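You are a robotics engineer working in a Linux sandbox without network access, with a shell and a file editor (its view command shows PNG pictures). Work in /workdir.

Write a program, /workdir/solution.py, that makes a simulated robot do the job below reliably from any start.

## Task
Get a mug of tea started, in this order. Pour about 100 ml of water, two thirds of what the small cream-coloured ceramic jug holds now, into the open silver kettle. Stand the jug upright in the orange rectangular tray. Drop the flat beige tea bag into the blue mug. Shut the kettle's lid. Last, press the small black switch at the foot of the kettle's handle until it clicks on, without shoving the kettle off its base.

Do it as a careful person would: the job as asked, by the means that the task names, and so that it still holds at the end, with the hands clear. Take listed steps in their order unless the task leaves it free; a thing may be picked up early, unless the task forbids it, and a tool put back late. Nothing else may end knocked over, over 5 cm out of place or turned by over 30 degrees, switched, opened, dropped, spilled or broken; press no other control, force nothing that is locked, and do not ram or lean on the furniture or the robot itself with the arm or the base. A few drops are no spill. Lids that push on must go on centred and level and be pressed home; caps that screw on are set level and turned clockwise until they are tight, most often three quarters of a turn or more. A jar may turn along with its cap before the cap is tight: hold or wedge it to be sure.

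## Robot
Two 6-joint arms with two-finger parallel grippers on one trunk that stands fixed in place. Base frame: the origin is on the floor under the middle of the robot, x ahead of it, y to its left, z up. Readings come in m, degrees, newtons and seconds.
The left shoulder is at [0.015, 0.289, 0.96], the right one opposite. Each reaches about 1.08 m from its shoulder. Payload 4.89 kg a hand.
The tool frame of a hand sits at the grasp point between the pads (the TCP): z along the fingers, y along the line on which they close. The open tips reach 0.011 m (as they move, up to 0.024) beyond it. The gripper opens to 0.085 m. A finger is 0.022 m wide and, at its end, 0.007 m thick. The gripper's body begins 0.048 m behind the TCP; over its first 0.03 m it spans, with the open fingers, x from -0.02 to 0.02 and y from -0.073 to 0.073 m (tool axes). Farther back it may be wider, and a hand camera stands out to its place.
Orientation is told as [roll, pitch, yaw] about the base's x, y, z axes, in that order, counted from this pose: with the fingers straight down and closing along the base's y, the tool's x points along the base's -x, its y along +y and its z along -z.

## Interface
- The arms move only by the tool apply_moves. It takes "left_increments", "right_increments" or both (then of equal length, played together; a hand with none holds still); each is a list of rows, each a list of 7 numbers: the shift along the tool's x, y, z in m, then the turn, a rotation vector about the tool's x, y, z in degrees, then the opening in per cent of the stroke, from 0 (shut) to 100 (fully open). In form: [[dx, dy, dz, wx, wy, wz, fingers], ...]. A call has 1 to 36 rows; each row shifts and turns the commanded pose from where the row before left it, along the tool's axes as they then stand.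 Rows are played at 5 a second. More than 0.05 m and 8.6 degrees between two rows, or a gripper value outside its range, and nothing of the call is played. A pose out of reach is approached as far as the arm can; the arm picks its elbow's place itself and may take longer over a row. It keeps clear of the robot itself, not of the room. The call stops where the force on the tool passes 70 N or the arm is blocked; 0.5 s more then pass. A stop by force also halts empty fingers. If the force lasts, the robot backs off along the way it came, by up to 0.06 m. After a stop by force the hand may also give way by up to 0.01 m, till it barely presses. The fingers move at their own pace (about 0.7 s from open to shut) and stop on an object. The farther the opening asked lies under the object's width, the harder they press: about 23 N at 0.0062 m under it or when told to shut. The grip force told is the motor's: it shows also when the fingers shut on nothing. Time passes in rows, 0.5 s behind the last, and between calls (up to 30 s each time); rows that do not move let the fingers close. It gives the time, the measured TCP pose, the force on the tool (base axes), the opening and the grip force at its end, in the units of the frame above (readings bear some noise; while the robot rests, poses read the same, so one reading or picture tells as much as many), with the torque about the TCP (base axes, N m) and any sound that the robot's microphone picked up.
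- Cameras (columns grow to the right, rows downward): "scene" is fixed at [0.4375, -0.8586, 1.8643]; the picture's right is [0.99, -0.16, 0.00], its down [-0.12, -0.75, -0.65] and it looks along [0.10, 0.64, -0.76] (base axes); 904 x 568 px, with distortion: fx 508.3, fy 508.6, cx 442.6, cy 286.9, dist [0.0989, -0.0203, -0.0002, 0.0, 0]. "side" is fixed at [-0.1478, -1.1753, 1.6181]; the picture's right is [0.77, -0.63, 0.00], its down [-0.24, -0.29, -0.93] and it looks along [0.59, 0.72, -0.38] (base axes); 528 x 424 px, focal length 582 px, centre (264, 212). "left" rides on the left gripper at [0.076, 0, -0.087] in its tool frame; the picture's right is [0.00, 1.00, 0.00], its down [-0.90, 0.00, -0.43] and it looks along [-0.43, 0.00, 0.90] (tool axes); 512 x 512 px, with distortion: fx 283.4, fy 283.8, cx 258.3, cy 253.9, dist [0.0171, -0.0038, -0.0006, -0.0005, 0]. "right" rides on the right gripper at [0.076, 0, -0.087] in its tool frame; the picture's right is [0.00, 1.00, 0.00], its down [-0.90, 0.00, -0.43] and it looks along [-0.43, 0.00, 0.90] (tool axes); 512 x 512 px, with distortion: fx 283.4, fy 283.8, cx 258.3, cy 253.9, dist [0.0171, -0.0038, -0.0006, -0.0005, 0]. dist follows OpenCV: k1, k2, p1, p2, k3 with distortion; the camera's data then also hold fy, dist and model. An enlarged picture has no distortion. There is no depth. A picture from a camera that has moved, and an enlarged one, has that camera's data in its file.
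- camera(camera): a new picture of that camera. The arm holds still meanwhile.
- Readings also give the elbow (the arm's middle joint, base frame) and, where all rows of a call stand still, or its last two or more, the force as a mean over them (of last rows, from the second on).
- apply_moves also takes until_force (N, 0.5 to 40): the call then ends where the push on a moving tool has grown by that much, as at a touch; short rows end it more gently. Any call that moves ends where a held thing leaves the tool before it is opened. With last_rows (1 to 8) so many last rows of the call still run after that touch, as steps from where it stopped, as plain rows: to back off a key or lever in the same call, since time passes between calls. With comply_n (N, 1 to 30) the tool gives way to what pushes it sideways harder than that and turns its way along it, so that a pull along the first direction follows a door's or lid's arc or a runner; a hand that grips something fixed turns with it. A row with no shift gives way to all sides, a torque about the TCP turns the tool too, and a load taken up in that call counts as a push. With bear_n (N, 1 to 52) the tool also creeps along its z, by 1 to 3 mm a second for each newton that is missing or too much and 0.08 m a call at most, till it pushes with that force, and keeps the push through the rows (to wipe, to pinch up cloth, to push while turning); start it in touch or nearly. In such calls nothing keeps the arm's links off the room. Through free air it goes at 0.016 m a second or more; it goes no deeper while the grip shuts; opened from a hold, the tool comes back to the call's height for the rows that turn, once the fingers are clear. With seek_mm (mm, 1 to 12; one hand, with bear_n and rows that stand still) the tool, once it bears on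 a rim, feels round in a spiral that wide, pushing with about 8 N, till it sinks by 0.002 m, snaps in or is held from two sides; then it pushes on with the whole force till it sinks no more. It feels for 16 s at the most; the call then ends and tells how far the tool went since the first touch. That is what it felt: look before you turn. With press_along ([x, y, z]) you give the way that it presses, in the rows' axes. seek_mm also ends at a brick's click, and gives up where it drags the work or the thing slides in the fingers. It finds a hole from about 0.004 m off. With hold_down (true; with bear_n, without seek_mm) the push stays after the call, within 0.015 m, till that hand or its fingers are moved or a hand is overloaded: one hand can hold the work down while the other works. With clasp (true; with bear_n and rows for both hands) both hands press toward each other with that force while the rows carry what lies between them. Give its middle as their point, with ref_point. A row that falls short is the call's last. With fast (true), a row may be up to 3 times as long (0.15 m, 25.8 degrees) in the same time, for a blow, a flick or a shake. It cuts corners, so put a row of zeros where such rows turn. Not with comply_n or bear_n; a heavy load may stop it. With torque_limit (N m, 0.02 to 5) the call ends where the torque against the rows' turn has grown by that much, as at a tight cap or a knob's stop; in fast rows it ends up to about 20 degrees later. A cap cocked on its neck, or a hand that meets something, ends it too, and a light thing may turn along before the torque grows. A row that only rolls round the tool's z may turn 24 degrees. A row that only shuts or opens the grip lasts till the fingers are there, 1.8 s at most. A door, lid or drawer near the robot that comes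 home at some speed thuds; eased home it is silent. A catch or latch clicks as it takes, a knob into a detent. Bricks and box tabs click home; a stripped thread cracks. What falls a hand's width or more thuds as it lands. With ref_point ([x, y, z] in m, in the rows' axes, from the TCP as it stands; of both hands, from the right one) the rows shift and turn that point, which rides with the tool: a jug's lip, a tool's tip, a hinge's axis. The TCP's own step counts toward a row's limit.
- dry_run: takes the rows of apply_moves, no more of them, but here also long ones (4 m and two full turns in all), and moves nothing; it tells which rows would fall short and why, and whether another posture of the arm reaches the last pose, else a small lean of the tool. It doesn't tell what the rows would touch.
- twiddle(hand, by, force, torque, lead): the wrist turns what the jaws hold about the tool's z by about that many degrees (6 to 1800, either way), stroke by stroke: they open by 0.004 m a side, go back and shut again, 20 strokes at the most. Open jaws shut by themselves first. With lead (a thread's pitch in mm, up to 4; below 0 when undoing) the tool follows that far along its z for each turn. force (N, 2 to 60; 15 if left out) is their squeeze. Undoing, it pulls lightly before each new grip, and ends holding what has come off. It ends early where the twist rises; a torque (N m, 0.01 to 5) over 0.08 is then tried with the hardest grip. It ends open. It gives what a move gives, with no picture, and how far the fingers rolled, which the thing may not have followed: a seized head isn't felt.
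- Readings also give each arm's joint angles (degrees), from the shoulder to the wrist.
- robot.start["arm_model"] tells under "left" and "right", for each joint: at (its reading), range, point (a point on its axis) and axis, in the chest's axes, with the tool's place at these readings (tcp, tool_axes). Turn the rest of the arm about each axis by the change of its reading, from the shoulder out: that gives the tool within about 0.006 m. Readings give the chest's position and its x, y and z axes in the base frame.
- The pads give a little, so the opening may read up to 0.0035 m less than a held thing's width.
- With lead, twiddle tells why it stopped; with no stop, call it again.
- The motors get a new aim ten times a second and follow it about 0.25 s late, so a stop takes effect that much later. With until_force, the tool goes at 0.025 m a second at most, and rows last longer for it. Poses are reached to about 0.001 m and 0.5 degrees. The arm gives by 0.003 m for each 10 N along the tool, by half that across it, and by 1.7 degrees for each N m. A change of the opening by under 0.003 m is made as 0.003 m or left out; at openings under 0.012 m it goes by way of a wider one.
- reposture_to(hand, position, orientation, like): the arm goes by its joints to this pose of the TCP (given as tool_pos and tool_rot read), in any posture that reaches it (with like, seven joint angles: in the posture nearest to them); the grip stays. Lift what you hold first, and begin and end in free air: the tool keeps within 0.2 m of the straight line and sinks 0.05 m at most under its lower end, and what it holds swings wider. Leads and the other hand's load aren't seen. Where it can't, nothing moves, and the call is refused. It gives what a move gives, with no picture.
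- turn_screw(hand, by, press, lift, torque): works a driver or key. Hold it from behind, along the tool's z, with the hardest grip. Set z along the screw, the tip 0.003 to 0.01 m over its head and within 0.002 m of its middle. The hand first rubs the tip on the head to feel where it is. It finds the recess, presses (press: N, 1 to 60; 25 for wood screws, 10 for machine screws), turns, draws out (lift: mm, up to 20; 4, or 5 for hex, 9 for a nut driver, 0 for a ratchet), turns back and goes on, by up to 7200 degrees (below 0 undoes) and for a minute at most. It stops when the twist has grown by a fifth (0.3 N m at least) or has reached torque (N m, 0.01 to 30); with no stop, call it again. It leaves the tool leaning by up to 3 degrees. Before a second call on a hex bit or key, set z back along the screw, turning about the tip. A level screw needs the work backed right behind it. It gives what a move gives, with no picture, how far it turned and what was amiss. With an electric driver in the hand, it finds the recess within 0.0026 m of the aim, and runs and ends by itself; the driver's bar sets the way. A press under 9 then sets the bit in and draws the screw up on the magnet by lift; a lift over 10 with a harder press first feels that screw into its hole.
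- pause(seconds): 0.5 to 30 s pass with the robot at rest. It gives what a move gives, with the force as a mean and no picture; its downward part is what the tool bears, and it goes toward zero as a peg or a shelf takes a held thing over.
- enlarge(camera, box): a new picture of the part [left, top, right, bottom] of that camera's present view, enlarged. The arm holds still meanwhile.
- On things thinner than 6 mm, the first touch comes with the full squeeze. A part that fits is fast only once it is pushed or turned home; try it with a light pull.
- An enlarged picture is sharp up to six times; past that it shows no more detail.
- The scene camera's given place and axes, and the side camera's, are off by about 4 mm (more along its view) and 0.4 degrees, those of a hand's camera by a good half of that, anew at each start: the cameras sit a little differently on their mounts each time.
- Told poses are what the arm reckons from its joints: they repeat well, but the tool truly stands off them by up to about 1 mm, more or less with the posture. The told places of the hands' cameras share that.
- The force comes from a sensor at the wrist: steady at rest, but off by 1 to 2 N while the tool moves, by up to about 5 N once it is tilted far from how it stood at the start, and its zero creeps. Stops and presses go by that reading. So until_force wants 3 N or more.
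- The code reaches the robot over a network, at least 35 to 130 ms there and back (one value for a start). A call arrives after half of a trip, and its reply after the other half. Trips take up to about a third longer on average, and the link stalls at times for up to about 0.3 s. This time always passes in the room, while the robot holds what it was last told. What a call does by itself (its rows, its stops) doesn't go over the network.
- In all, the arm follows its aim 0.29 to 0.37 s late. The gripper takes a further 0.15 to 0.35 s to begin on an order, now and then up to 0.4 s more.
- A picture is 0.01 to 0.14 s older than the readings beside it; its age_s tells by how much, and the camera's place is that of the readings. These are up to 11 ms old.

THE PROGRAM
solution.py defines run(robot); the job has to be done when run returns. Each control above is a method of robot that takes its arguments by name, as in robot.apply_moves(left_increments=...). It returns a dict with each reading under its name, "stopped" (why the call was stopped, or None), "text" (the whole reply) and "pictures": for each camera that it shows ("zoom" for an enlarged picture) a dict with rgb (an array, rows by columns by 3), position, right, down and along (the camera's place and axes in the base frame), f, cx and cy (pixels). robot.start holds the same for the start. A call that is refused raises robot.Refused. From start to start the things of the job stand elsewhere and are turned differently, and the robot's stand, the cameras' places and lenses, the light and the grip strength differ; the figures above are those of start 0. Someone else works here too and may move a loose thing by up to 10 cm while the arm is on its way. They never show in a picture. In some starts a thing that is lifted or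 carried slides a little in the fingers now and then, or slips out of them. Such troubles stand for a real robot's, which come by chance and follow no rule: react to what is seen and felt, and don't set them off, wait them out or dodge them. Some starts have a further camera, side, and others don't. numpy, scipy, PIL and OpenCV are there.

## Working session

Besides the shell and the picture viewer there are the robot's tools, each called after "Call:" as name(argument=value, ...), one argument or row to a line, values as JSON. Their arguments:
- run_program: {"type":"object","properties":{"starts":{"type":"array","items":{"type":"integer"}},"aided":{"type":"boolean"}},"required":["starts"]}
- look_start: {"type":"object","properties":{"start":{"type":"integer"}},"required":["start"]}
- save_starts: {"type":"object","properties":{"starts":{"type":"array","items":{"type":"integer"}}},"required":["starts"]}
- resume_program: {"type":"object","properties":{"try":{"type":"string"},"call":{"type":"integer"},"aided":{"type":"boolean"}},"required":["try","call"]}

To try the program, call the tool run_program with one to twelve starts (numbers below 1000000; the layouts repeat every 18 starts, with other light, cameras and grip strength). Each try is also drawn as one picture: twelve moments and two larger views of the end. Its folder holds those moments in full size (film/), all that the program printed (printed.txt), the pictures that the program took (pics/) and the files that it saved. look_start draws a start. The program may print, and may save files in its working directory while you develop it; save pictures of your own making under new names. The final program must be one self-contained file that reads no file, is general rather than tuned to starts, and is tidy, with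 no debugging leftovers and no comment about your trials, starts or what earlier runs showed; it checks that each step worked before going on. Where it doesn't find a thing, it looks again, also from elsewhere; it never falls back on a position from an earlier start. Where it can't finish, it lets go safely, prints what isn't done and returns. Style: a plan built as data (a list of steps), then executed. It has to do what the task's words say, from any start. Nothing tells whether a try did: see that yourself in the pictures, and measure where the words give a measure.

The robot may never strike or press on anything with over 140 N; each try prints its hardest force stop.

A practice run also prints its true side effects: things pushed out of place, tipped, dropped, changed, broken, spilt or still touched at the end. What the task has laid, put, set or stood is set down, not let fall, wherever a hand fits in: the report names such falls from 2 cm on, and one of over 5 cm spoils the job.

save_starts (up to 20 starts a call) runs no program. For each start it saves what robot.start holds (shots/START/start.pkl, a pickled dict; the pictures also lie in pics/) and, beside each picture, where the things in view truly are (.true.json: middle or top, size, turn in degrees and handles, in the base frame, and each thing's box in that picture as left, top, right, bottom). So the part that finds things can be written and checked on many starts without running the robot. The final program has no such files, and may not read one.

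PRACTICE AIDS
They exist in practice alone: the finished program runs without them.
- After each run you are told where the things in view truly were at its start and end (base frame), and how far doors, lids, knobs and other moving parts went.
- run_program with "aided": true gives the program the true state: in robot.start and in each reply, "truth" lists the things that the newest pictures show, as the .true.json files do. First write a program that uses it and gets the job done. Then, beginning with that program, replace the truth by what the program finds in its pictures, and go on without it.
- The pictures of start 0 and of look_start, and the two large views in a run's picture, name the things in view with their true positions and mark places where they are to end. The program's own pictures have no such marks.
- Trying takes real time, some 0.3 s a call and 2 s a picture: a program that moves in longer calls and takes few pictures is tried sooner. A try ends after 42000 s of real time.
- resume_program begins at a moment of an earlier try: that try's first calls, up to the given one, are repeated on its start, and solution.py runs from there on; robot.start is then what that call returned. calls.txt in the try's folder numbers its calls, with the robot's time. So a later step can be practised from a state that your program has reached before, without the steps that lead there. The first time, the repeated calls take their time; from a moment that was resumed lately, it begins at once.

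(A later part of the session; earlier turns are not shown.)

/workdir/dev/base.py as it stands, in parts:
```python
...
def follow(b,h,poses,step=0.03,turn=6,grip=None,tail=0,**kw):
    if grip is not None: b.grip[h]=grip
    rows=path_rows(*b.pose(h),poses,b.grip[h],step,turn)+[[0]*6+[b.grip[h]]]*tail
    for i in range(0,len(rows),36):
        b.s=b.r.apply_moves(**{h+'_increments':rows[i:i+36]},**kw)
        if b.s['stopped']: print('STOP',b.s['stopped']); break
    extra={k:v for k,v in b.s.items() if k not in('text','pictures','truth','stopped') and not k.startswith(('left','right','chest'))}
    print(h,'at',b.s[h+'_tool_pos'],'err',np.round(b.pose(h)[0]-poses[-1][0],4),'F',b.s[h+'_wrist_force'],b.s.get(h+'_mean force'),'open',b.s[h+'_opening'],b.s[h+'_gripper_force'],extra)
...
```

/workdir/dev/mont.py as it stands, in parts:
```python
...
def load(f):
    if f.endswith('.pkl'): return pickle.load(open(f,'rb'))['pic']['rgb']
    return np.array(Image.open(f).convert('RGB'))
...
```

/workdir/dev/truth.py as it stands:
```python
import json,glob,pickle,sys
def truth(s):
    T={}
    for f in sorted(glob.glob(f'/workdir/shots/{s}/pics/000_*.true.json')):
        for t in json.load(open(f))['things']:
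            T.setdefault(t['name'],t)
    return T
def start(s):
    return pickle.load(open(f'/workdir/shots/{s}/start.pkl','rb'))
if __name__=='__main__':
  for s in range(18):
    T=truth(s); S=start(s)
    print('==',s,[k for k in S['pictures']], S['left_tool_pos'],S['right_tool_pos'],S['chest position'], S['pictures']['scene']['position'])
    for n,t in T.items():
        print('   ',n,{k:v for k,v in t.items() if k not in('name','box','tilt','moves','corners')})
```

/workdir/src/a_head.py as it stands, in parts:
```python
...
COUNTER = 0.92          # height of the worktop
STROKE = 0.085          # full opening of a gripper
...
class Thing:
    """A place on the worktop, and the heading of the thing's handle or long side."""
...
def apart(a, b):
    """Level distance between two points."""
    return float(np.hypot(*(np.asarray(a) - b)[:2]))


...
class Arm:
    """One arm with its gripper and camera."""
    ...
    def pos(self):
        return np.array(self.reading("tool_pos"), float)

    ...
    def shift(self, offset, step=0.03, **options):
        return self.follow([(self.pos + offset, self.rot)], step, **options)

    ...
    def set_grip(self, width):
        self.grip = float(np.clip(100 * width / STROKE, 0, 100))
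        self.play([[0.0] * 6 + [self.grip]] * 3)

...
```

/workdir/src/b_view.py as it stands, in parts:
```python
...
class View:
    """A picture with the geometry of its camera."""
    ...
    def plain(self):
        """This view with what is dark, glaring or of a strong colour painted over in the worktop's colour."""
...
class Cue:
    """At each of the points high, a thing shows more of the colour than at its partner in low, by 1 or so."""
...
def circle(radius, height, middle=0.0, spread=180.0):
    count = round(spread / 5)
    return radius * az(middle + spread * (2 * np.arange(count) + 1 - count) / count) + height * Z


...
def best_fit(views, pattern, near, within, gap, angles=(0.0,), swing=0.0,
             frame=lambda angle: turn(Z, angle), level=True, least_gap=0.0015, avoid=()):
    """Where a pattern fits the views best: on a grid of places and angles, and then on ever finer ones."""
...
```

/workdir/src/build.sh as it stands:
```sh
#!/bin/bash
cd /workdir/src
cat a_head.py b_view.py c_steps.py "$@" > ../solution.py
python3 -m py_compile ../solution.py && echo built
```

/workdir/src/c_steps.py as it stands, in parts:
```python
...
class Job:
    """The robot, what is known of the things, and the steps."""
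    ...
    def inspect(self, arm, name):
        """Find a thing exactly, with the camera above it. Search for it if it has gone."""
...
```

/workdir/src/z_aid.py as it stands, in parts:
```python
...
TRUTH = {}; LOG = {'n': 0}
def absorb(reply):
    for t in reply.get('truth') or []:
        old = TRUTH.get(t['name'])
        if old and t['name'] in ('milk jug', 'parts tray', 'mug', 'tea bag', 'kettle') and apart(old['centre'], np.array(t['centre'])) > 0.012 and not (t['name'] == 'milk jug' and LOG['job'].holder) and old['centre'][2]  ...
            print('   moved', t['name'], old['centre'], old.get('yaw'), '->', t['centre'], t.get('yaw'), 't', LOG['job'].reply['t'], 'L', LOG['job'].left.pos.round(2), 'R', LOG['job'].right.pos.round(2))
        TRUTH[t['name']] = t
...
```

```bash
cd /workdir/src; cat > z_pinch.py <<'EOF'


# ================================================================ development aid: pinch experiment from the touch
np.set_printoptions(precision=4, suppress=True)
class Mini:
    def __init__(s, robot): s.robot, s.reply, s.heard = robot, robot.start, set()
    def note(s, r): s.reply = r; return r
def mini_arm(robot, side='left', grip=0.062):
    a = Arm.__new__(Arm); a.job = Mini(robot); a.side = side; a.sign = 1; a.base = np.array([0.06, 0.42, 0.96]); a.trail = []
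    a.grip = 100 * grip / STROKE; a.correction = np.zeros(3); return a
N = [0]
def see(a, tag, pic=True):
    s = ''
    if pic:
        r = a.job.robot.enlarge(camera='left', box=[166, 215, 346, 395])
        cv2.imwrite('p%02d_%s.png' % (N[0], tag), np.asarray(r['pictures']['zoom']['rgb'])[..., ::-1]); N[0] += 1
        t = [t for t in r.get('truth') or [] if t['name'] == 'tea bag']
        s = (np.array(t[0]['centre']), t[0].get('size')) if t else ''
    print('%-10s t%.1f z%.4f open %.4f sq %.1f F' % (tag, a.job.reply['t'], a.pos[2] - COUNTER, a.opening, a.squeeze), a.force, s)
def run(robot):
    a = mini_arm(robot); print(a.pos); see(a, 'touch')
    for rise, width in ((0.0035, 0.04), (0.0025, 0.0175)):
        a.shift(rise * Z, 0.003); a.set_grip(width); see(a, 'w%g' % width)
    for width in (0.014, 0.0105, 0.007, 0.0035):
        if a.squeeze < 6: a.set_grip(width); see(a, 'w%g' % width)
    a.shift(0.02 * Z, 0.01); see(a, 'lifted')
    a.shift(0.02 * Z, 0.01); see(a, 'lifted2')
    a.set_grip(0.062); see(a, 'open')
EOF
./build.sh z_pinch.py; cat ../dev/mont.py
```

```text
built
import sys,pickle,numpy as np,cv2
from PIL import Image
def load(f):
    if f.endswith('.pkl'): return pickle.load(open(f,'rb'))['pic']['rgb']
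    return np.array(Image.open(f).convert('RGB'))
def mont(ims,out,cols=3,size=512,gamma=1.0):
    rows=(len(ims)+cols-1)//cols
    hs=[]
    sc=[]
    for a in ims:
        k=size/max(a.shape[:2]); a=cv2.resize(a,None,fx=k,fy=k,interpolation=cv2.INTER_AREA if k<1 else cv2.INTER_CUBIC)
        if gamma!=1: a=(255*(a/255.)**gamma).astype(np.uint8)
        sc.append(a)
    H=max(a.shape[0] for a in sc)
    M=np.zeros((rows*H,cols*size,3),np.uint8)
    for i,a in enumerate(sc):
        M[(i//cols)*H:(i//cols)*H+a.shape[0],(i%cols)*size:(i%cols)*size+a.shape[1]]=a[:,:size]
    Image.fromarray(M).save(out)
if __name__=='__main__':
    out,cols,size,g=sys.argv[1:5]
    ims=[load(f) for f in sys.argv[5:]]; print([a.shape for a in ims])
    mont(ims,out,int(cols),int(size),float(g))
```

Call:
resume_program(
  try="021_start1010",
  call=128,
  aided=true,
)

```text
start 1010: the program ran to its end; ended at 279 s after 13 calls; force stops 0; side effects: none; picture: runs/022_start1010/film.png
truly, at the start (base frame, m): milk jug middle [0.517, -0.106, 0.971], turned 125.0 degrees; kettle middle [0.831, 0.149, 1.031], turned -78.0 degrees; parts tray middle [0.551, -0.43, 0.94], turned -5.0 degrees; tea bag middle [0.55, 0.03, 0.924]; mug middle [0.5, 0.508, 0.966], turned -7.0 degrees; kettle lid middle [0.836, 0.13, 1.177], turned to 82.0 degrees (shut 0.0, open 82.0); kettle switch middle [0.89, 0.088, 0.958], turned to -0.0 degrees (shut 0.0, open 14.0)
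truly, at the end (base frame, m): milk jug middle [0.561, -0.44, 0.975], turned -135.0 degrees; kettle middle [0.831, 0.149, 1.031], turned -78.0 degrees; parts tray middle [0.551, -0.43, 0.94], turned -5.0 degrees; tea bag middle [0.553, 0.03, 0.926]; mug middle [0.5, 0.508, 0.966], turned -7.0 degrees; kettle lid middle [0.836, 0.131, 1.177], turned to 81.9 degrees (shut 0.0, open 82.0); kettle switch middle [0.89, 0.088, 0.958], turned to -0.0 degrees (shut 0.0, open 14.0); sugar dish middle [0.655, 0.188, 0.939], turned -90.0 degrees; plastic cup middle [0.765, -0.072, 0.968], turned -90.0 degrees; kettle base middle [0.825, 0.178, 0.931], turned -78.0 degrees; cutlery drawer middle [0.662, 0.25, 0.783], slid to 0.0 (shut 0.0, open 0.42); plastic cup middle [0.865, -0.128, 0.968], turned -90.0 degrees; teaspoon middle [0.749, -0.296, 0.923], turned -28.0 degrees; tea box middle [0.885, -0.202, 0.957], turned -72.0 degrees; juice bottle middle [0.975, -0.053, 1.064], turned -80.0 degrees; utensil drawer middle [0.662, -0.35, 0.783], slid to 0.0 (shut 0.0, open 0.42)
truly, parts that move: kettle lid turns from 0 (shut) to 82 (open) degrees: 82 at the start, 81.9 to 82 on the way, 81.9 at the end; kettle switch turns from 0 (shut) to 14 (open) degrees: -0 at the start, -0 to -0 on the way, -0 at the end; glass cupboard door turns from 0 (shut) to 100 (open) degrees: 0 at the start, 0 to 0 on the way, 0 at the end; cutlery drawer slides from 0 (shut) to 420 (open) mm: 0 at the start, 0 to 0 on the way, 0 at the end; utensil drawer slides from 0 (shut) to 420 (open) mm: 0 at the start, 0 to 0 on the way, 0 at the end
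[0.5504 0.0313 0.9393]
touch      t260.9 z0.0193 open 0.0620 sq 0.1 F [-0.5  0.2  0.8] (array([0.55 , 0.03 , 0.924]), None)
w0.04      t268.4 z0.0224 open 0.0400 sq 0.6 F [-0.8  0.2  1.1] (array([0.551, 0.031, 0.927]), None)
w0.0175    t273.0 z0.0252 open 0.0152 sq 24.7 F [-0.4  0.   0.1] (array([0.551, 0.031, 0.933]), None)
lifted     t274.6 z0.0452 open 0.0172 sq 6.9 F [-0.2  0.2  0.2] (array([0.551, 0.031, 0.953]), None)
lifted2    t276.1 z0.0656 open 0.0172 sq 7.2 F [-0.4 -0.5  0.2] (array([0.551, 0.031, 0.974]), None)
open       t278.3 z0.0654 open 0.0624 sq 0.1 F [-0.4  0.1 -0.3] (array([0.553, 0.03 , 0.926]), None)
```

```bash
cd /workdir; ls runs/022_start1010; cat runs/022_start1010/calls.txt | tail -15; python3 dev/mont.py view/a.png 3 400 1 runs/022_start1010/p0*.png
```

```text
calls.txt
film
film.png
p00_touch.png
p01_w0.04.png
p02_w0.0175.png
p03_lifted.png
p04_lifted2.png
p05_open.png
pics
printed.txt
solution.py
127 252.9 s apply_moves
128 260.9 s apply_moves
129 261.0 s enlarge
130 262.2 s apply_moves
131 268.4 s apply_moves
132 268.6 s enlarge
133 269.6 s apply_moves
134 273.0 s apply_moves
135 273.2 s enlarge
136 274.6 s apply_moves
137 274.7 s enlarge
138 276.1 s apply_moves
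139 276.3 s enlarge
140 278.3 s apply_moves
141 278.4 s enlarge
[(512, 512, 3), (512, 512, 3), (512, 512, 3), (512, 512, 3), (512, 512, 3), (512, 512, 3)]
```

View /workdir/view/a.png

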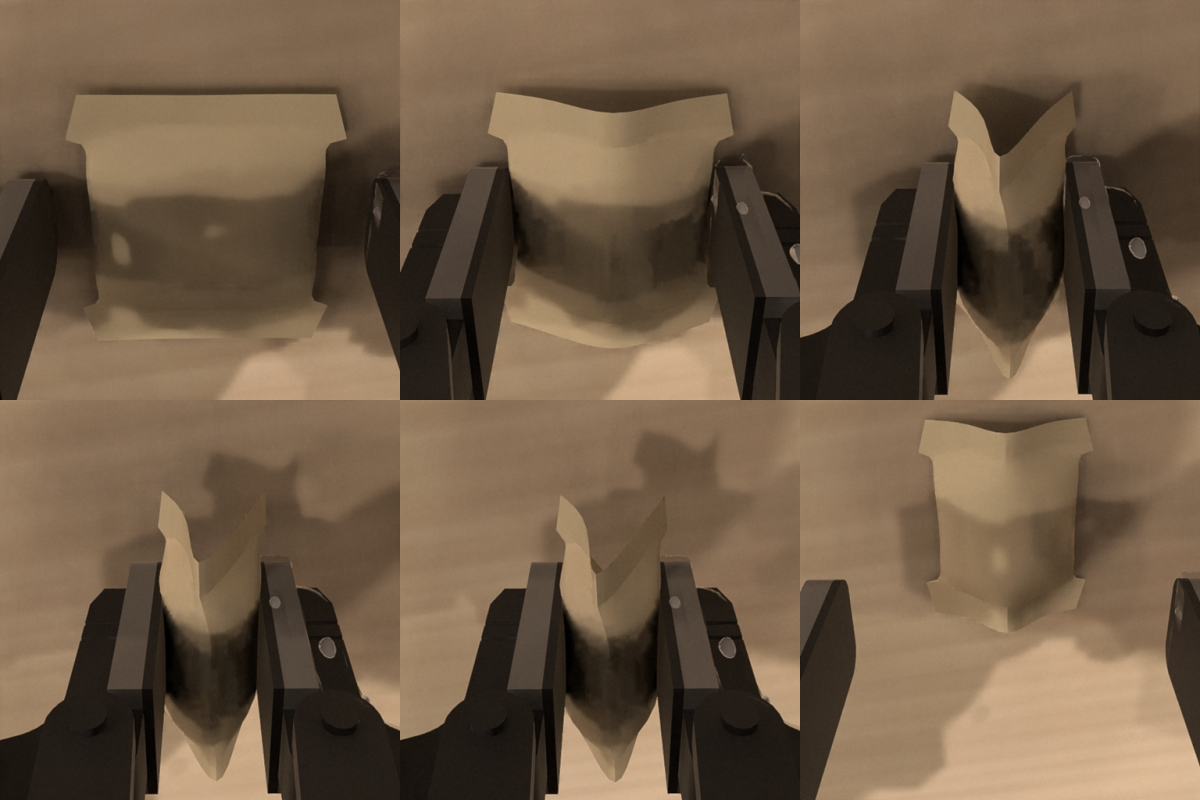

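Call:
resume_program(
  try="021_start1010",
  call=129,
  aided=true,
)

```text
start 1010: the program ran to its end; ended at 281 s after 17 calls; force stops 0; side effects: none; picture: runs/023_start1010/film.png
truly, at the start (base frame, m): milk jug middle [0.517, -0.106, 0.971], turned 125.0 degrees; kettle middle [0.831, 0.149, 1.031], turned -78.0 degrees; parts tray middle [0.551, -0.43, 0.94], turned -5.0 degrees; tea bag middle [0.55, 0.03, 0.924]; mug middle [0.5, 0.508, 0.966], turned -7.0 degrees; kettle lid middle [0.836, 0.13, 1.177], turned to 82.0 degrees (shut 0.0, open 82.0); kettle switch middle [0.89, 0.088, 0.958], turned to -0.0 degrees (shut 0.0, open 14.0)
truly, at the end (base frame, m): milk jug middle [0.561, -0.44, 0.975], turned -135.0 degrees; kettle middle [0.831, 0.149, 1.031], turned -78.0 degrees; parts tray middle [0.551, -0.43, 0.94], turned -5.0 degrees; tea bag middle [0.603, 0.021, 0.932]; mug middle [0.5, 0.508, 0.966], turned -7.0 degrees; kettle lid middle [0.836, 0.131, 1.177], turned to 81.9 degrees (shut 0.0, open 82.0); kettle switch middle [0.89, 0.088, 0.958], turned to -0.0 degrees (shut 0.0, open 14.0); sugar dish middle [0.655, 0.188, 0.939], turned -90.0 degrees; plastic cup middle [0.765, -0.072, 0.968], turned -90.0 degrees; kettle base middle [0.825, 0.178, 0.931], turned -78.0 degrees; cutlery drawer middle [0.662, 0.25, 0.783], slid to 0.0 (shut 0.0, open 0.42); plastic cup middle [0.865, -0.128, 0.968], turned -90.0 degrees; teaspoon middle [0.749, -0.296, 0.923], turned -28.0 degrees; tea box middle [0.885, -0.202, 0.957], turned -72.0 degrees; juice bottle middle [0.975, -0.053, 1.064], turned -80.0 degrees; utensil drawer middle [0.662, -0.35, 0.783], slid to 0.0 (shut 0.0, open 0.42)
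truly, parts that move: kettle lid turns from 0 (shut) to 82 (open) degrees: 82 at the start, 81.9 to 82 on the way, 81.9 at the end; kettle switch turns from 0 (shut) to 14 (open) degrees: -0 at the start, -0 to -0 on the way, -0 at the end; cutlery drawer slides from 0 (shut) to 420 (open) mm: 0 at the start, 0 to 0 on the way, 0 at the end; utensil drawer slides from 0 (shut) to 420 (open) mm: 0 at the start, 0 to 0 on the way, 0 at the end
[0.5503 0.0312 0.9386]
touch      t262.6 z0.0186 open 0.0620 sq 0.1 F [-0.5  0.1  1.3] (array([0.55 , 0.03 , 0.924]), None)
w0.04      t266.0 z0.0226 open 0.0404 sq 0.9 F [-1.3  0.5  3. ] (array([0.55 , 0.031, 0.925]), None)
w0.0175    t270.0 z0.0257 open 0.0172 sq 1.4 F [-1.2 -0.2  4.5] (array([0.55 , 0.031, 0.929]), None)
w0.014     t272.7 z0.0259 open 0.0156 sq 2.0 F [-0.5  0.   1.9] (array([0.549, 0.031, 0.93 ]), None)
w0.0105    t274.9 z0.0254 open 0.0132 sq 14.5 F [-0.5  0.5  3.8] (array([0.549, 0.032, 0.929]), None)
lifted     t276.5 z0.0449 open 0.0128 sq 12.8 F [-0.4  0.1 -0.4] (array([0.548, 0.031, 0.949]), None)
lifted2    t278.0 z0.0646 open 0.0124 sq 12.0 F [-0.4 -0.2 -0.4] (array([0.548, 0.031, 0.968]), None)
open       t280.4 z0.0644 open 0.0624 sq 0.1 F [-0.3  0.1  0.2] (array([0.603, 0.021, 0.932]), None)
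```

```bash
cd /workdir; ls runs/023_start1010; python3 dev/mont.py view/a.png 4 320 1 runs/023_start1010/p0*.png
```

```text
calls.txt
film
film.png
p00_touch.png
p01_w0.04.png
p02_w0.0175.png
p03_w0.014.png
p04_w0.0105.png
p05_lifted.png
p06_lifted2.png
p07_open.png
pics
printed.txt
solution.py
[(512, 512, 3), (512, 512, 3), (512, 512, 3), (512, 512, 3), (512, 512, 3), (512, 512, 3), (512, 512, 3), (512, 512, 3)]
```

View /workdir/view/a.png

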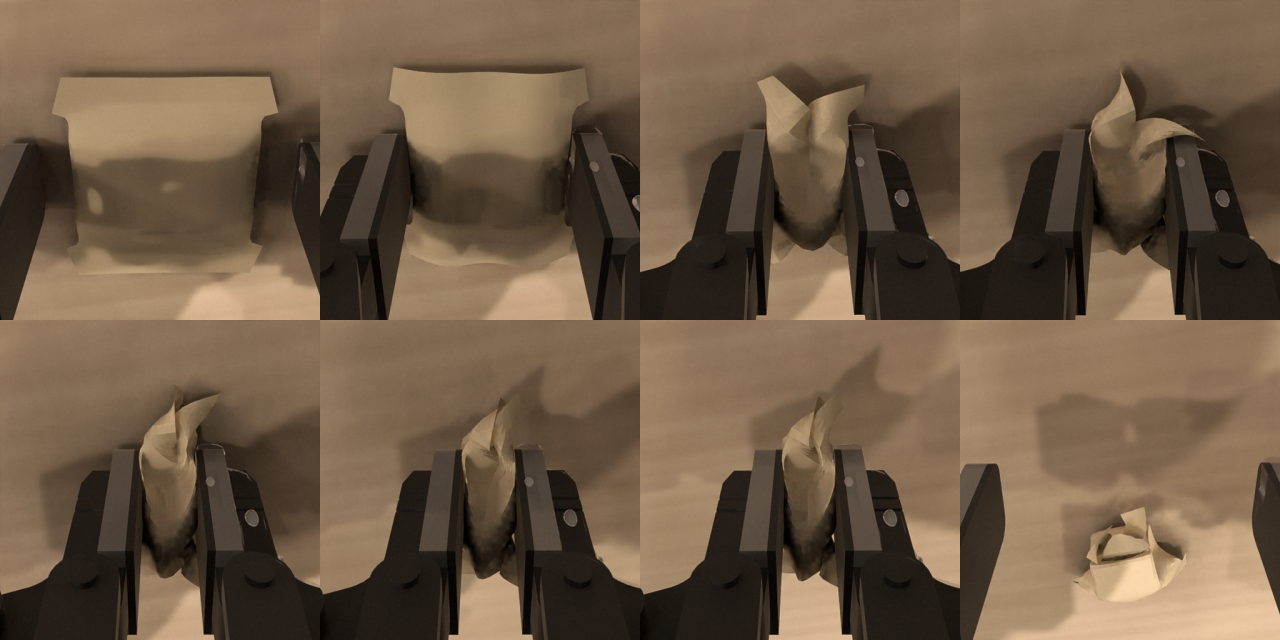

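```bash
cd /workdir/src; python3 - <<'EOF'
s=open('z_pinch.py').read()
i=s.index('def run(robot)')
s=s[:i]+'''def run(robot):
    a = mini_arm(robot); see(a, 'touch', False)
    for rise, width in STAGES:
        a.shift(rise * Z, 0.003); a.set_grip(width); see(a, 'w%g' % width)
    for width in (0.014, 0.0105, 0.007, 0.0035):
        if a.squeeze < 6: a.set_grip(width); see(a, 'w%g' % width)
    a.shift(0.02 * Z, 0.01); see(a, 'lifted', False)
    a.follow([(a.pos + d, a.rot) for d in (0.1 * Z, 0.1 * Y + 0.15 * Z, 0.15 * Z, 0 * Z)], step=0.04); see(a, 'moved')
    a.set_grip(0.044); see(a, 'open')
'''
open('z_pinch.py','w').write(s)
EOF
echo "STAGES=((0.005, 0.04), (0.003, 0.0175))" > z_par.py; ./build.sh z_pinch.py z_par.py
```

```text
built
```

Call:
resume_program(
  try="021_start1010",
  call=129,
  aided=true,
)

```text
start 1010: the program ran to its end; ended at 284 s after 13 calls; force stops 0; side effects: none; picture: runs/024_start1010/film.png
truly, at the start (base frame, m): milk jug middle [0.517, -0.106, 0.971], turned 125.0 degrees; kettle middle [0.831, 0.149, 1.031], turned -78.0 degrees; parts tray middle [0.551, -0.43, 0.94], turned -5.0 degrees; tea bag middle [0.55, 0.03, 0.924]; mug middle [0.5, 0.508, 0.966], turned -7.0 degrees; kettle lid middle [0.836, 0.13, 1.177], turned to 82.0 degrees (shut 0.0, open 82.0); kettle switch middle [0.89, 0.088, 0.958], turned to -0.0 degrees (shut 0.0, open 14.0)
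truly, at the end (base frame, m): milk jug middle [0.561, -0.44, 0.975], turned -135.0 degrees; kettle middle [0.831, 0.149, 1.031], turned -78.0 degrees; parts tray middle [0.551, -0.43, 0.94], turned -5.0 degrees; tea bag middle [0.553, 0.035, 0.926]; mug middle [0.5, 0.508, 0.966], turned -7.0 degrees; kettle lid middle [0.836, 0.131, 1.177], turned to 81.9 degrees (shut 0.0, open 82.0); kettle switch middle [0.89, 0.088, 0.958], turned to -0.0 degrees (shut 0.0, open 14.0); sugar dish middle [0.655, 0.188, 0.939], turned -90.0 degrees; plastic cup middle [0.765, -0.072, 0.968], turned -90.0 degrees; cutlery drawer middle [0.662, 0.25, 0.783], slid to 0.0 (shut 0.0, open 0.42); kettle base middle [0.825, 0.178, 0.931], turned -78.0 degrees; plastic cup middle [0.865, -0.128, 0.968], turned -90.0 degrees; teaspoon middle [0.749, -0.296, 0.923], turned -28.0 degrees; tea box middle [0.885, -0.202, 0.957], turned -72.0 degrees; utensil drawer middle [0.662, -0.35, 0.783], slid to 0.0 (shut 0.0, open 0.42); juice bottle middle [0.975, -0.053, 1.064], turned -80.0 degrees
truly, parts that move: kettle lid turns from 0 (shut) to 82 (open) degrees: 82 at the start, 81.9 to 82 on the way, 81.9 at the end; kettle switch turns from 0 (shut) to 14 (open) degrees: -0 at the start, -0 to -0 on the way, -0 at the end; cutlery drawer slides from 0 (shut) to 420 (open) mm: 0 at the start, 0 to 0 on the way, 0 at the end; utensil drawer slides from 0 (shut) to 420 (open) mm: 0 at the start, 0 to 0 on the way, 0 at the end
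touch      t262.6 z0.0186 open 0.0620 sq 0.1 F [-0.5  0.1  1.3] 
w0.04      t270.0 z0.0233 open 0.0400 sq 0.6 F [-0.3 -0.4  0.3] (array([0.551, 0.031, 0.927]), None)
w0.0175    t274.8 z0.0262 open 0.0188 sq 4.5 F [-0.4  0.  -0.2] (array([0.551, 0.031, 0.933]), None)
w0.014     t276.8 z0.0262 open 0.0168 sq 15.7 F [-0.2  0.1 -0.1] (array([0.551, 0.031, 0.933]), None)
lifted     t278.3 z0.0465 open 0.0164 sq 15.7 F [0.  0.1 0.1] 
moved      t281.7 z0.0464 open 0.0164 sq 14.6 F [-0.1 -0.2  0.5] (array([0.55 , 0.032, 0.953]), None)
open       t283.9 z0.0465 open 0.0444 sq 0.0 F [-0.2 -0.1  0.7] (array([0.553, 0.035, 0.926]), None)
```

```bash
cd /workdir; python3 dev/mont.py view/a.png 5 256 1 runs/024_start1010/p0*.png
```

```text
[(512, 512, 3), (512, 512, 3), (512, 512, 3), (512, 512, 3), (512, 512, 3)]
```

View /workdir/view/a.png

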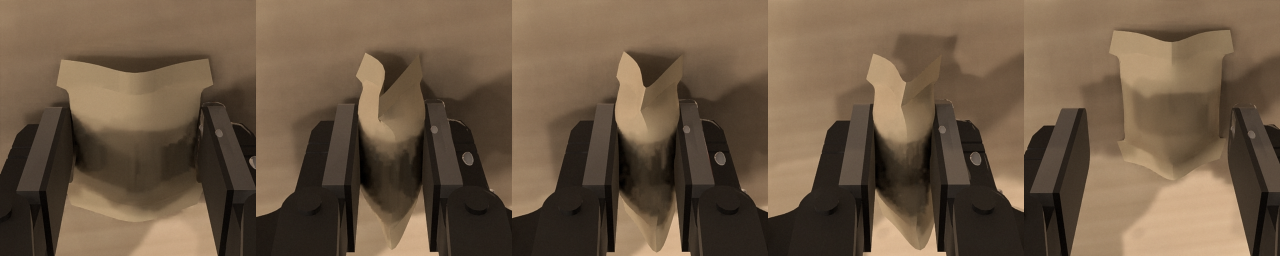

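```bash
cd /workdir/src; echo "STAGES=((0.0064, 0.04), (0.002, 0.0175))" > z_par.py; ./build.sh z_pinch.py z_par.py
```

```text
built
```

Call:
resume_program(
  try="021_start1010",
  call=129,
  aided=true,
)

```text
start 1010: the program ran to its end; ended at 277 s after 11 calls; force stops 0; side effects: none; picture: runs/025_start1010/film.png
truly, at the start (base frame, m): milk jug middle [0.517, -0.106, 0.971], turned 125.0 degrees; kettle middle [0.831, 0.149, 1.031], turned -78.0 degrees; parts tray middle [0.551, -0.43, 0.94], turned -5.0 degrees; tea bag middle [0.55, 0.03, 0.924]; mug middle [0.5, 0.508, 0.966], turned -7.0 degrees; kettle lid middle [0.836, 0.13, 1.177], turned to 82.0 degrees (shut 0.0, open 82.0); kettle switch middle [0.89, 0.088, 0.958], turned to -0.0 degrees (shut 0.0, open 14.0)
truly, at the end (base frame, m): milk jug middle [0.561, -0.44, 0.975], turned -135.0 degrees; kettle middle [0.831, 0.149, 1.031], turned -78.0 degrees; parts tray middle [0.551, -0.43, 0.94], turned -5.0 degrees; tea bag middle [0.551, 0.035, 0.926]; mug middle [0.5, 0.508, 0.966], turned -7.0 degrees; kettle lid middle [0.836, 0.131, 1.177], turned to 81.9 degrees (shut 0.0, open 82.0); kettle switch middle [0.89, 0.088, 0.958], turned to -0.0 degrees (shut 0.0, open 14.0); sugar dish middle [0.655, 0.188, 0.939], turned -90.0 degrees; plastic cup middle [0.765, -0.072, 0.968], turned -90.0 degrees; cutlery drawer middle [0.662, 0.25, 0.783], slid to 0.0 (shut 0.0, open 0.42); kettle base middle [0.825, 0.178, 0.931], turned -78.0 degrees; plastic cup middle [0.865, -0.128, 0.968], turned -90.0 degrees; teaspoon middle [0.749, -0.296, 0.923], turned -28.0 degrees; tea box middle [0.885, -0.202, 0.957], turned -72.0 degrees; utensil drawer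 middle [0.662, -0.35, 0.783], slid to 0.0 (shut 0.0, open 0.42); juice bottle middle [0.975, -0.053, 1.064], turned -80.0 degrees
truly, parts that move: kettle lid turns from 0 (shut) to 82 (open) degrees: 82 at the start, 81.9 to 82 on the way, 81.9 at the end; kettle switch turns from 0 (shut) to 14 (open) degrees: -0 at the start, -0 to -0 on the way, -0 at the end; cutlery drawer slides from 0 (shut) to 420 (open) mm: 0 at the start, 0 to 0 on the way, 0 at the end; utensil drawer slides from 0 (shut) to 420 (open) mm: 0 at the start, 0 to 0 on the way, 0 at the end
touch      t262.6 z0.0186 open 0.0620 sq 0.1 F [-0.5  0.1  1.3] 
w0.04      t265.8 z0.0244 open 0.0400 sq 0.6 F [-0.6  0.   0.3] (array([0.551, 0.031, 0.927]), None)
w0.0175    t269.2 z0.0265 open 0.0168 sq 8.9 F [-0.9 -0.2  0.1] (array([0.552, 0.03 , 0.932]), None)
lifted     t270.8 z0.0464 open 0.0168 sq 8.6 F [-0.3 -0.3  0. ] 
moved      t274.1 z0.0466 open 0.0168 sq 8.4 F [ 0.3 -0.2  0.9] (array([0.551, 0.03 , 0.952]), None)
open       t276.3 z0.0466 open 0.0436 sq 0.1 F [-0.4 -0.3  1.1] (array([0.551, 0.035, 0.926]), None)
```

```bash
cd /workdir/src; cat > z_res1.py <<'EOF'


def arm_init(self, job, side, _arm=Arm.__init__):
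    st = job.robot.start
    if side not in st['pictures']:
        r = job.robot.r.camera(camera=side); st['pictures'] = dict(st['pictures'], **r['pictures']); absorb(r)
    _arm(self, job, side)
    if self.opening < 0.084: self.correction = np.zeros(3); self.grip = 100 * self.opening / STROKE
Arm.__init__ = arm_init
EOF
cat > z_par.py <<'EOF'
def run(robot):
    job = Job(robot); LOG['fits'] = []
    job.things = {'tea bag': Thing(np.array([0.55, 0.03, COUNTER])), 'mug': Thing(np.array([0.481, 0.51, COUNTER]))}
    job.right.park = lambda: None
    try: print(job.inspect(job.left, 'tea bag'))
    except Trouble as t: print(t)
    print(LOG['fits'], TRUTH['tea bag'])
EOF
./build.sh z_aid.py z_log.py z_res1.py z_par.py
```

```text
built
```

Call:
resume_program(
  try="021_start1010",
  call=146,
  aided=true,
)

```text
start 1010: the program ran to its end; ended at 309 s after 17 calls; force stops 0; side effects: none; picture: runs/026_start1010/film.png
truly, at the start (base frame, m): milk jug middle [0.517, -0.106, 0.971], turned 125.0 degrees; kettle middle [0.831, 0.149, 1.031], turned -78.0 degrees; parts tray middle [0.551, -0.43, 0.94], turned -5.0 degrees; tea bag middle [0.55, 0.03, 0.924]; mug middle [0.5, 0.508, 0.966], turned -7.0 degrees; kettle lid middle [0.836, 0.13, 1.177], turned to 82.0 degrees (shut 0.0, open 82.0); kettle switch middle [0.89, 0.088, 0.958], turned to -0.0 degrees (shut 0.0, open 14.0)
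truly, at the end (base frame, m): milk jug middle [0.561, -0.44, 0.975], turned -135.0 degrees; kettle middle [0.831, 0.149, 1.031], turned -78.0 degrees; parts tray middle [0.551, -0.43, 0.94], turned -5.0 degrees; tea bag middle [0.558, 0.03, 0.932]; mug middle [0.5, 0.508, 0.966], turned -7.0 degrees; kettle lid middle [0.836, 0.131, 1.177], turned to 81.9 degrees (shut 0.0, open 82.0); kettle switch middle [0.89, 0.088, 0.958], turned to -0.0 degrees (shut 0.0, open 14.0); plastic cup middle [0.765, -0.072, 0.968], turned -90.0 degrees; sugar dish middle [0.655, 0.188, 0.939], turned -90.0 degrees; kettle base middle [0.825, 0.178, 0.931], turned -78.0 degrees; plastic cup middle [0.865, -0.128, 0.968], turned -90.0 degrees; teaspoon middle [0.749, -0.296, 0.923], turned -28.0 degrees; cutlery drawer middle [0.662, 0.25, 0.783], slid to 0.0 (shut 0.0, open 0.42); tea box middle [0.885, -0.202, 0.957], turned -72.0 degrees; juice bottle middle [0.975, -0.053, 1.064], turned -80.0 degrees; lid middle [0.975, -0.053, 1.203], turned -80.0 degrees
truly, parts that move: kettle lid turns from 0 (shut) to 82 (open) degrees: 82 at the start, 81.9 to 82 on the way, 81.9 at the end; kettle switch turns from 0 (shut) to 14 (open) degrees: -0 at the start, -0 to -0 on the way, -0 at the end; cutlery drawer slides from 0 (shut) to 420 (open) mm: 0 at the start, 0 to 0 on the way, 0 at the end; utensil drawer slides from 0 (shut) to 420 (open) mm: 0 at the start, 0 to 0 on the way, 0 at the end
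cannot get a good look at the tea bag
['bag 0.51 e7.0 a33.5', 'bag 0.54 e5.5 a-45.2', 'bag 0.52 e11.5 a38.0', 'bag 0.55 e6.0 a-39.2'] {'name': 'tea bag', 'centre': [0.558, 0.03, 0.932], 'corners': [[0.576, 0.02, 0.925], [0.576, 0.041, 0.933], [0.533, 0.034, 0.943], [0.535, 0.017, 0.937]], 'top_z': 0.945}
```

```bash
cd /workdir; python3 dev/mont.py view/a.png 4 320 1 runs/026_start1010/*bag*.pkl
```

```text
[(512, 512, 3), (512, 512, 3), (512, 512, 3), (512, 512, 3)]
```

View /workdir/view/a.png

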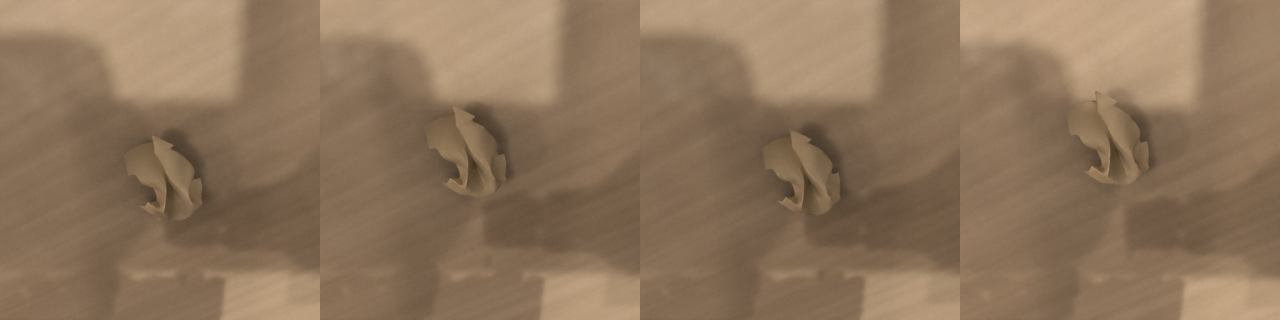

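```bash
cd /workdir; grep -ho "bag\*\? [0-9.]* e[0-9.]* a[-0-9.]*" runs/0*/fits.txt | awk '{k=$1; s[k]=s[k]" "$2"/"$3} END{for(k in s) print k, s[k]}' | fold -w 220 | head -20; find runs -name '*bag*.pkl' | wc -l; cat dev/off.py | head -30
```

```text
bag  0.86/e0.4 0.82/e1.3 0.20/e108.7 0.60/e3.4 0.51/e4.5 0.57/e2.9 0.52/e1.2 0.79/e1.3 0.79/e0.9 0.87/e0.4 0.82/e0.9 0.82/e0.7 0.81/e1.4 0.55/e2.8 0.54/e1.5 0.88/e0.5 0.82/e0.9 0.86/e1.0 0.81/e0.3 0.82/e1.7 0.80/e1.7 0.8
7/e1.1 0.81/e0.7 0.20/e65.5 0.82/e1.1 0.82/e1.7 0.16/e79.7 0.84/e1.0 0.81/e0.1
bag*  0.20/e591.0 0.68/e1.8 0.87/e2.7 0.69/e513.5 0.20/e800.2 0.24/e394.8 0.53/e11.8 0.57/e5.2 0.29/e465.1 0.80/e1.1 0.74/e3.1 0.28/e300.9 0.49/e766.9 0.38/e267.4 0.73/e1.1 0.24/e178.0 0.25/e651.0 0.68/e1.6 0.83/e1.4 0.2
7/e269.1 0.27/e443.0 0.18/e531.2 0.73/e1.3 0.64/e1.6 0.39/e670.2 0.61/e0.9 0.67/e0.9 0.35/e475.6 0.27/e398.8 0.69/e3.1 0.87/e1.9 0.26/e508.6 0.36/e722.7 0.26/e407.3 0.88/e2.5 0.34/e374.8 0.52/e714.5 0.62/e1.7 0.77/e2.5 0
.32/e462.3 0.42/e722.5 0.66/e1.0 0.73/e1.1 0.34/e459.0 0.19/e505.2 0.63/e2.3 0.87/e2.3 0.33/e474.6 0.24/e500.4 0.64/e2.5 0.86/e2.0 0.33/e325.7
124
"""offline Job with true places"""
import sys,types; sys.path.insert(0,'/workdir/dev')
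import numpy as np
from truth import truth,start
def load(*tails):
    src=''.join(open('/workdir/src/'+f).read() for f in('a_head.py','b_view.py','c_steps.py')+tails)
    m=types.ModuleType('sol'); sys.modules['sol']=m; exec(compile(src,'sol','exec'),m.__dict__); return m
def true_thing(m,t):
    name=t['name']; c=np.r_[t['centre'][:2],m.COUNTER]; az=m.az
    if name == 'milk jug': return m.Thing(c - 0.0125 * az(t['yaw'] + 90.), t['yaw'] + 90.)
    if name == 'kettle': return m.Thing(c - 0.0295 * az(t['yaw']), t['yaw'])
    if name == 'mug': return m.Thing(c - 0.0195 * az(t['yaw']), t['yaw'])
    if name == 'tea bag':
        q = np.array(t['corners']); d = max((q[0] - q[1], q[1] - q[2]), key=np.linalg.norm)
        return m.Thing(c, m.heading_of(d))
    return m.Thing(c, t['yaw'])
NAMES={'jug':'milk jug','tray':'parts tray','mug':'mug','tea bag':'tea bag','kettle':'kettle'}
def job(m,s):
    r=types.SimpleNamespace(start=start(s)); j=m.Job(r); T=truth(s)
    for k,n in NAMES.items():
        if k=='kettle': j.kettle=true_thing(m,T[n])
        else: j.things[k]=true_thing(m,T[n])
    return j
```

```bash
cd /workdir; grep -l "0.69 e513.5" runs/0*/fits.txt; grep -h "0.69 e513.5" runs/0*/fits.txt | cut -c1-900; cat > dev/bag2.py <<'EOF'
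import sys,glob,pickle; sys.path.insert(0,'/workdir/dev')
import numpy as np, off
m=off.load()
def crumpled(r,h,spread):
    def pat(gap,eye):
        return [m.Cue(m.CREAM/0.02,m.circle(a,h),m.circle(b,h/2)) for a,b in spread]
    return pat
for f in sorted(glob.glob('runs/*/*bag*.pkl')):
    d=pickle.load(open(f,'rb'))
    if 'tea bag' not in d.get('seen',[]): continue
    t=d['truth']['tea bag']; c=np.r_[t['centre'][:2],m.COUNTER]
    st=d['state']; side=d['cam']
    rot=m.Rotation.from_euler('xyz',st[side+'_tool_rot'],degrees=True).as_matrix()@m.DOWN
    v=m.View(d['pic'],rot@d['corr'] if np.ndim(d['corr']) else 0)
    near=c+[0.004,-0.003,0]
    b=m.best_fit([v.plain()],m.bag_pattern,near,0.025,0.004,np.arange(0,180,18.),9)
    out='%-48s top %.0f | %.2f e%4.1f'%(f[5:],1000*(t['top_z']-.92),b.score,1000*m.apart(b.at,c))
    for sp in ([(0.006,0.024),(0.012,0.03),(0.018,0.036)],[(0.008,0.022),(0.014,0.028)],[(r,r+0.014) for r in (0.006,0.01,0.014,0.018,0.022)]):
        b=m.best_fit([v.plain()],crumpled(0,0.012,sp),near,0.025,0.004)
        out+=' | %.2f e%4.1f'%(b.score,1000*m.apart(b.at,c))
    if t['top_z']>0.93 or np.random.rand()<0.12: print(out,flush=True)
EOF
timeout 550 python3 dev/bag2.py
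```

```text
runs/016_start302/fits.txt
  15 find the thing | fingers 0.67 ; fingers 0.57 ; jug* 0.21 e534.9; jug* 0.59 e2.0; jug* 0.49 e0.8; jug* 0.23 e355.0; mug* 0.09 e893.1; mug* 0.10 e804.0; mug* 0.07 e281.0; mug* 0.75 e0.3; tray* 0.89 e1.6 a0.1; tray* 0.65 e3.4 a-0.2; tray* 0.04 e520.2 a26.1; tray* 0.10 e1009.1 a65.8; bag* 0.20 e591.0 a-37.9; bag* 0.68 e1.8 a-0.4; bag* 0.87 e2.7 a-0.4; bag* 0.69 e513.5 a2.6 Traceback (most recent call last):
  File "/workdir/dev/bag2.py", line 14, in <module>
    v=m.View(d['pic'],rot@d['corr'] if np.ndim(d['corr']) else 0)
                                               ~^^^^^^^^
KeyError: 'corr'
```

```bash
cd /workdir; sed -i "s/rot@d\['corr'\] if np.ndim(d\['corr'\]) else 0/rot@d['corr'] if np.ndim(d.get('corr',0)) else 0/" dev/bag2.py; timeout 570 python3 dev/bag2.py; ls runs/016_start302 | head -8
```

```text
007_start12/006_bag_to_mug_l.pkl                 top 16 | 0.51 e19.3 | 0.69 e20.4 | 0.79 e18.0 | 0.55 e17.6
007_start12/007_bag_to_mug_l.pkl                 top 16 | 0.69 e 3.2 | 0.68 e11.9 | 0.62 e18.6 | 0.53 e12.3
007_start12/009_bag_to_mug_l.pkl                 top 16 | 0.00 e42.0 | 0.00 e42.0 | 0.00 e42.0 | 0.00 e42.0
008_start12/007_bag_to_mug_l.pkl                 top 18 | 0.25 e 5.0 | 0.38 e19.5 | 0.47 e23.6 | 0.30 e21.4
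008_start12/008_bag_to_mug_l.pkl                 top 18 | 0.21 e 5.0 | 0.37 e24.0 | 0.46 e22.3 | 0.29 e21.1
008_start12/009_bag_to_mug_l.pkl                 top 21 | 0.14 e10.7 | 0.34 e22.8 | 0.42 e20.6 | 0.26 e22.0
008_start12/010_bag_to_mug_l.pkl                 top 59 | 0.40 e 3.0 | 0.53 e 9.1 | 0.66 e 5.5 | 0.42 e 6.0
008_start12/012_bag_to_mug_l.pkl                 top 92 | 0.61 e11.7 | 0.67 e12.9 | 0.75 e14.3 | 0.53 e13.5
008_start12/013_bag_to_mug_l.pkl                 top 30 | 0.42 e14.6 | 0.52 e11.7 | 0.57 e13.0 | 0.42 e 8.5
009_start109/026_bag_to_mug_l.pkl                top 150 | 0.21 e14.1 | 0.24 e12.9 | 0.37 e16.1 | 0.17 e10.5
009_start109/028_bag_to_mug_lz.pkl               top 31 | 0.43 e16.1 | 0.57 e 5.1 | 0.73 e 2.2 | 0.46 e 2.9
010_start205/024_bag_to_mug_l.pkl                top 152 | 0.20 e22.6 | 0.26 e11.9 | 0.33 e12.5 | 0.20 e12.8
010_start205/026_bag_to_mug_lz.pkl               top 39 | 0.39 e12.7 | 0.45 e 1.0 | 0.49 e 5.8 | 0.32 e 1.8
010_start206/028_bag_to_mug_l.pkl                top 153 | 0.20 e 6.8 | 0.27 e31.0 | 0.37 e32.1 | 0.23 e36.1
010_start206/030_bag_to_mug_lz.pkl               top 29 | 0.55 e10.3 | 0.43 e 5.1 | 0.41 e14.3 | 0.32 e10.7
010_start207/026_bag_to_mug_l.pkl                top 154 | 0.25 e36.1 | 0.29 e13.5 | 0.35 e 7.6 | 0.23 e 8.5
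010_start207/028_bag_to_mug_lz.pkl               top 34 | 0.48 e 6.3 | 0.55 e 1.1 | 0.64 e 4.2 | 0.43 e 3.0
010_start217/026_bag_to_mug_l.pkl                top 152 | 0.41 e41.0 | 0.29 e 9.1 | 0.35 e14.8 | 0.23 e 6.9
010_start217/028_bag_to_mug_lz.pkl               top 29 | 0.57 e 5.1 | 0.72 e 4.6 | 0.74 e 4.3 | 0.60 e 6.5
012_start216/026_bag_to_mug_l.pkl                top 146 | 0.54 e42.5 | 0.63 e39.9 | 0.53 e34.5 | 0.52 e39.8
012_start216/028_bag_to_mug_lz.pkl               top 28 | 0.50 e11.0 | 0.70 e 4.6 | 0.82 e 2.7 | 0.53 e 5.7
012_start218/026_bag_to_mug_l.pkl                top 145 | 0.33 e11.9 | 0.39 e41.1 | 0.41 e42.0 | 0.30 e40.6
012_start218/028_bag_to_mug_lz.pkl               top 171 | 0.27 e37.5 | 0.29 e38.7 | 0.23 e32.8 | 0.23 e38.8
012_start218/030_inspect-bag_lz.pkl              top 117 | 0.18 e35.4 | 0.17 e32.8 | 0.17 e31.3 | 0.13 e34.0
012_start219/026_bag_to_mug_l.pkl                top 145 | 0.29 e39.1 | 0.23 e19.0 | 0.25 e14.6 | 0.17 e15.5
012_start219/028_bag_to_mug_lz.pkl               top 34 | 0.61 e12.0 | 0.75 e 4.0 | 0.74 e 1.8 | 0.60 e 4.9
012_start220/027_bag_to_mug_l.pkl                top 148 | 0.38 e20.0 | 0.35 e21.1 | 0.31 e16.3 | 0.28 e21.8
012_start220/029_bag_to_mug_lz.pkl               top 29 | 0.55 e10.0 | 0.71 e13.5 | 0.75 e15.6 | 0.51 e13.6
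012_start221/026_bag_to_mug_l.pkl                top 153 | 0.30 e 1.8 | 0.38 e 8.9 | 0.41 e13.4 | 0.32 e 3.6
012_start221/028_bag_to_mug_lz.pkl               top 28 | 0.58 e 4.3 | 0.71 e 6.9 | 0.75 e 6.5 | 0.57 e 6.8
012_start222/026_confirm-bag_lz.pkl              top 7 | 0.77 e 6.1 | 0.59 e11.4 | 0.56 e14.2 | 0.46 e13.1
012_start222/027_bag_to_mug_l.pkl                top 153 | 0.24 e22.3 | 0.37 e22.6 | 0.44 e20.2 | 0.30 e19.9
012_start222/029_bag_to_mug_lz.pkl               top 24 | 0.53 e 8.2 | 0.75 e12.3 | 0.74 e16.0 | 0.59 e10.4
012_start224/028_bag_to_mug_l.pkl                top 158 | 0.24 e39.3 | 0.22 e12.5 | 0.25 e23.0 | 0.16 e 9.5
012_start224/030_bag_to_mug_lz.pkl               top 35 | 0.55 e12.0 | 0.69 e 5.6 | 0.71 e 5.0 | 0.56 e 1.4
012_start226/026_bag_to_mug_l.pkl                top 146 | 0.37 e35.7 | 0.63 e41.7 | 0.52 e40.5 | 0.50 e40.9
012_start226/028_bag_to_mug_lz.pkl               top 34 | 0.52 e 5.0 | 0.74 e 3.5 | 0.79 e 4.0 | 0.62 e 3.2
012_start227/026_bag_to_mug_l.pkl                top 149 | 0.29 e13.0 | 0.34 e 2.5 | 0.31 e 9.2 | 0.29 e 3.6
012_start227/028_bag_to_mug_lz.pkl               top 36 | 0.41 e14.2 | 0.62 e 4.1 | 0.68 e 4.9 | 0.47 e 5.2
012_start229/026_bag_to_mug_l.pkl                top 152 | 0.25 e 5.2 | 0.29 e13.3 | 0.34 e10.8 | 0.22 e 9.3
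012_start229/028_bag_to_mug_lz.pkl               top 27 | 0.59 e 5.0 | 0.70 e 8.9 | 0.67 e 5.1 | 0.56 e 4.6
012_start231/026_bag_to_mug_l.pkl                top 146 | 0.26 e 6.5 | 0.34 e 3.9 | 0.39 e 7.8 | 0.28 e 1.6
012_start231/028_bag_to_mug_lz.pkl               top 35 | 0.43 e 2.5 | 0.54 e 7.4 | 0.58 e 9.6 | 0.41 e 7.9
012_start233/024_bag_to_mug_l.pkl                top 148 | 0.36 e40.2 | 0.61 e41.7 | 0.28 e10.3 | 0.49 e41.7
012_start233/026_bag_to_mug_lz.pkl               top 31 | 0.59 e 2.2 | 0.77 e 5.1 | 0.74 e 3.9 | 0.63 e 3.0
016_start302/042_inspect-bag_lz.pkl              top 27 | 0.01 e34.5 | 0.00 e42.0 | 0.00 e42.0 | 0.00 e41.2
016_start302/047_inspect-bag_lz.pkl              top 27 | 0.60 e 3.5 | 0.73 e 6.0 | 0.76 e10.8 | 0.58 e 5.3
016_start302/048_confirm-bag_lz.pkl              top 27 | 0.53 e 2.1 | 0.66 e 3.5 | 0.68 e 2.1 | 0.53 e 1.0
016_start302/054_inspect-bag_lz.pkl              top 26 | 0.58 e 3.0 | 0.68 e 4.9 | 0.70 e 9.8 | 0.55 e 2.0
016_start302/055_confirm-bag_lz.pkl              top 26 | 0.52 e 1.4 | 0.66 e 0.5 | 0.65 e 4.1 | 0.51 e 1.1
016_start304/034_inspect-bag_lz.pkl              top 7 | 0.79 e 1.1 | 0.56 e 7.6 | 0.49 e14.0 | 0.44 e 9.9
019_start309/034_inspect-bag_lz.pkl              top 7 | 0.82 e 0.7 | 0.56 e10.6 | 0.49 e16.0 | 0.43 e13.5
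019_start309/038_inspect-bag_lz.pkl              top 20 | 0.58 e 3.0 | 0.59 e 4.6 | 0.62 e10.3 | 0.47 e 7.1
019_start309/039_confirm-bag_lz.pkl              top 20 | 0.55 e 2.2 | 0.52 e 5.5 | 0.56 e13.2 | 0.44 e11.1
019_start319/037_confirm-bag_lz.pkl              top 7 | 0.80 e 1.5 | 0.56 e 5.0 | 0.47 e16.0 | 0.43 e11.4
026_start1010/000_inspect-bag_lz.pkl             top 25 | 0.51 e 7.0 | 0.72 e 4.0 | 0.71 e 5.5 | 0.55 e 4.1
026_start1010/001_inspect-bag_lz.pkl             top 25 | 0.53 e 2.2 | 0.70 e 3.4 | 0.71 e 7.0 | 0.54 e 5.2
026_start1010/002_inspect-bag_lz.pkl             top 25 | 0.52 e 5.4 | 0.71 e 3.5 | 0.71 e 6.6 | 0.56 e 4.0
026_start1010/003_inspect-bag_lz.pkl             top 25 | 0.55 e 6.0 | 0.68 e 2.9 | 0.69 e 4.1 | 0.52 e 3.8
000_scan_rz.pkl
001_scan_rz.pkl
002_scan_lz.pkl
003_scan_lz.pkl
004_spot_kettle_lz.pkl
005_locate_kettle_lz.pkl
006_locate_kettle_lz.pkl
007_inspect-jug_rz.pkl
```

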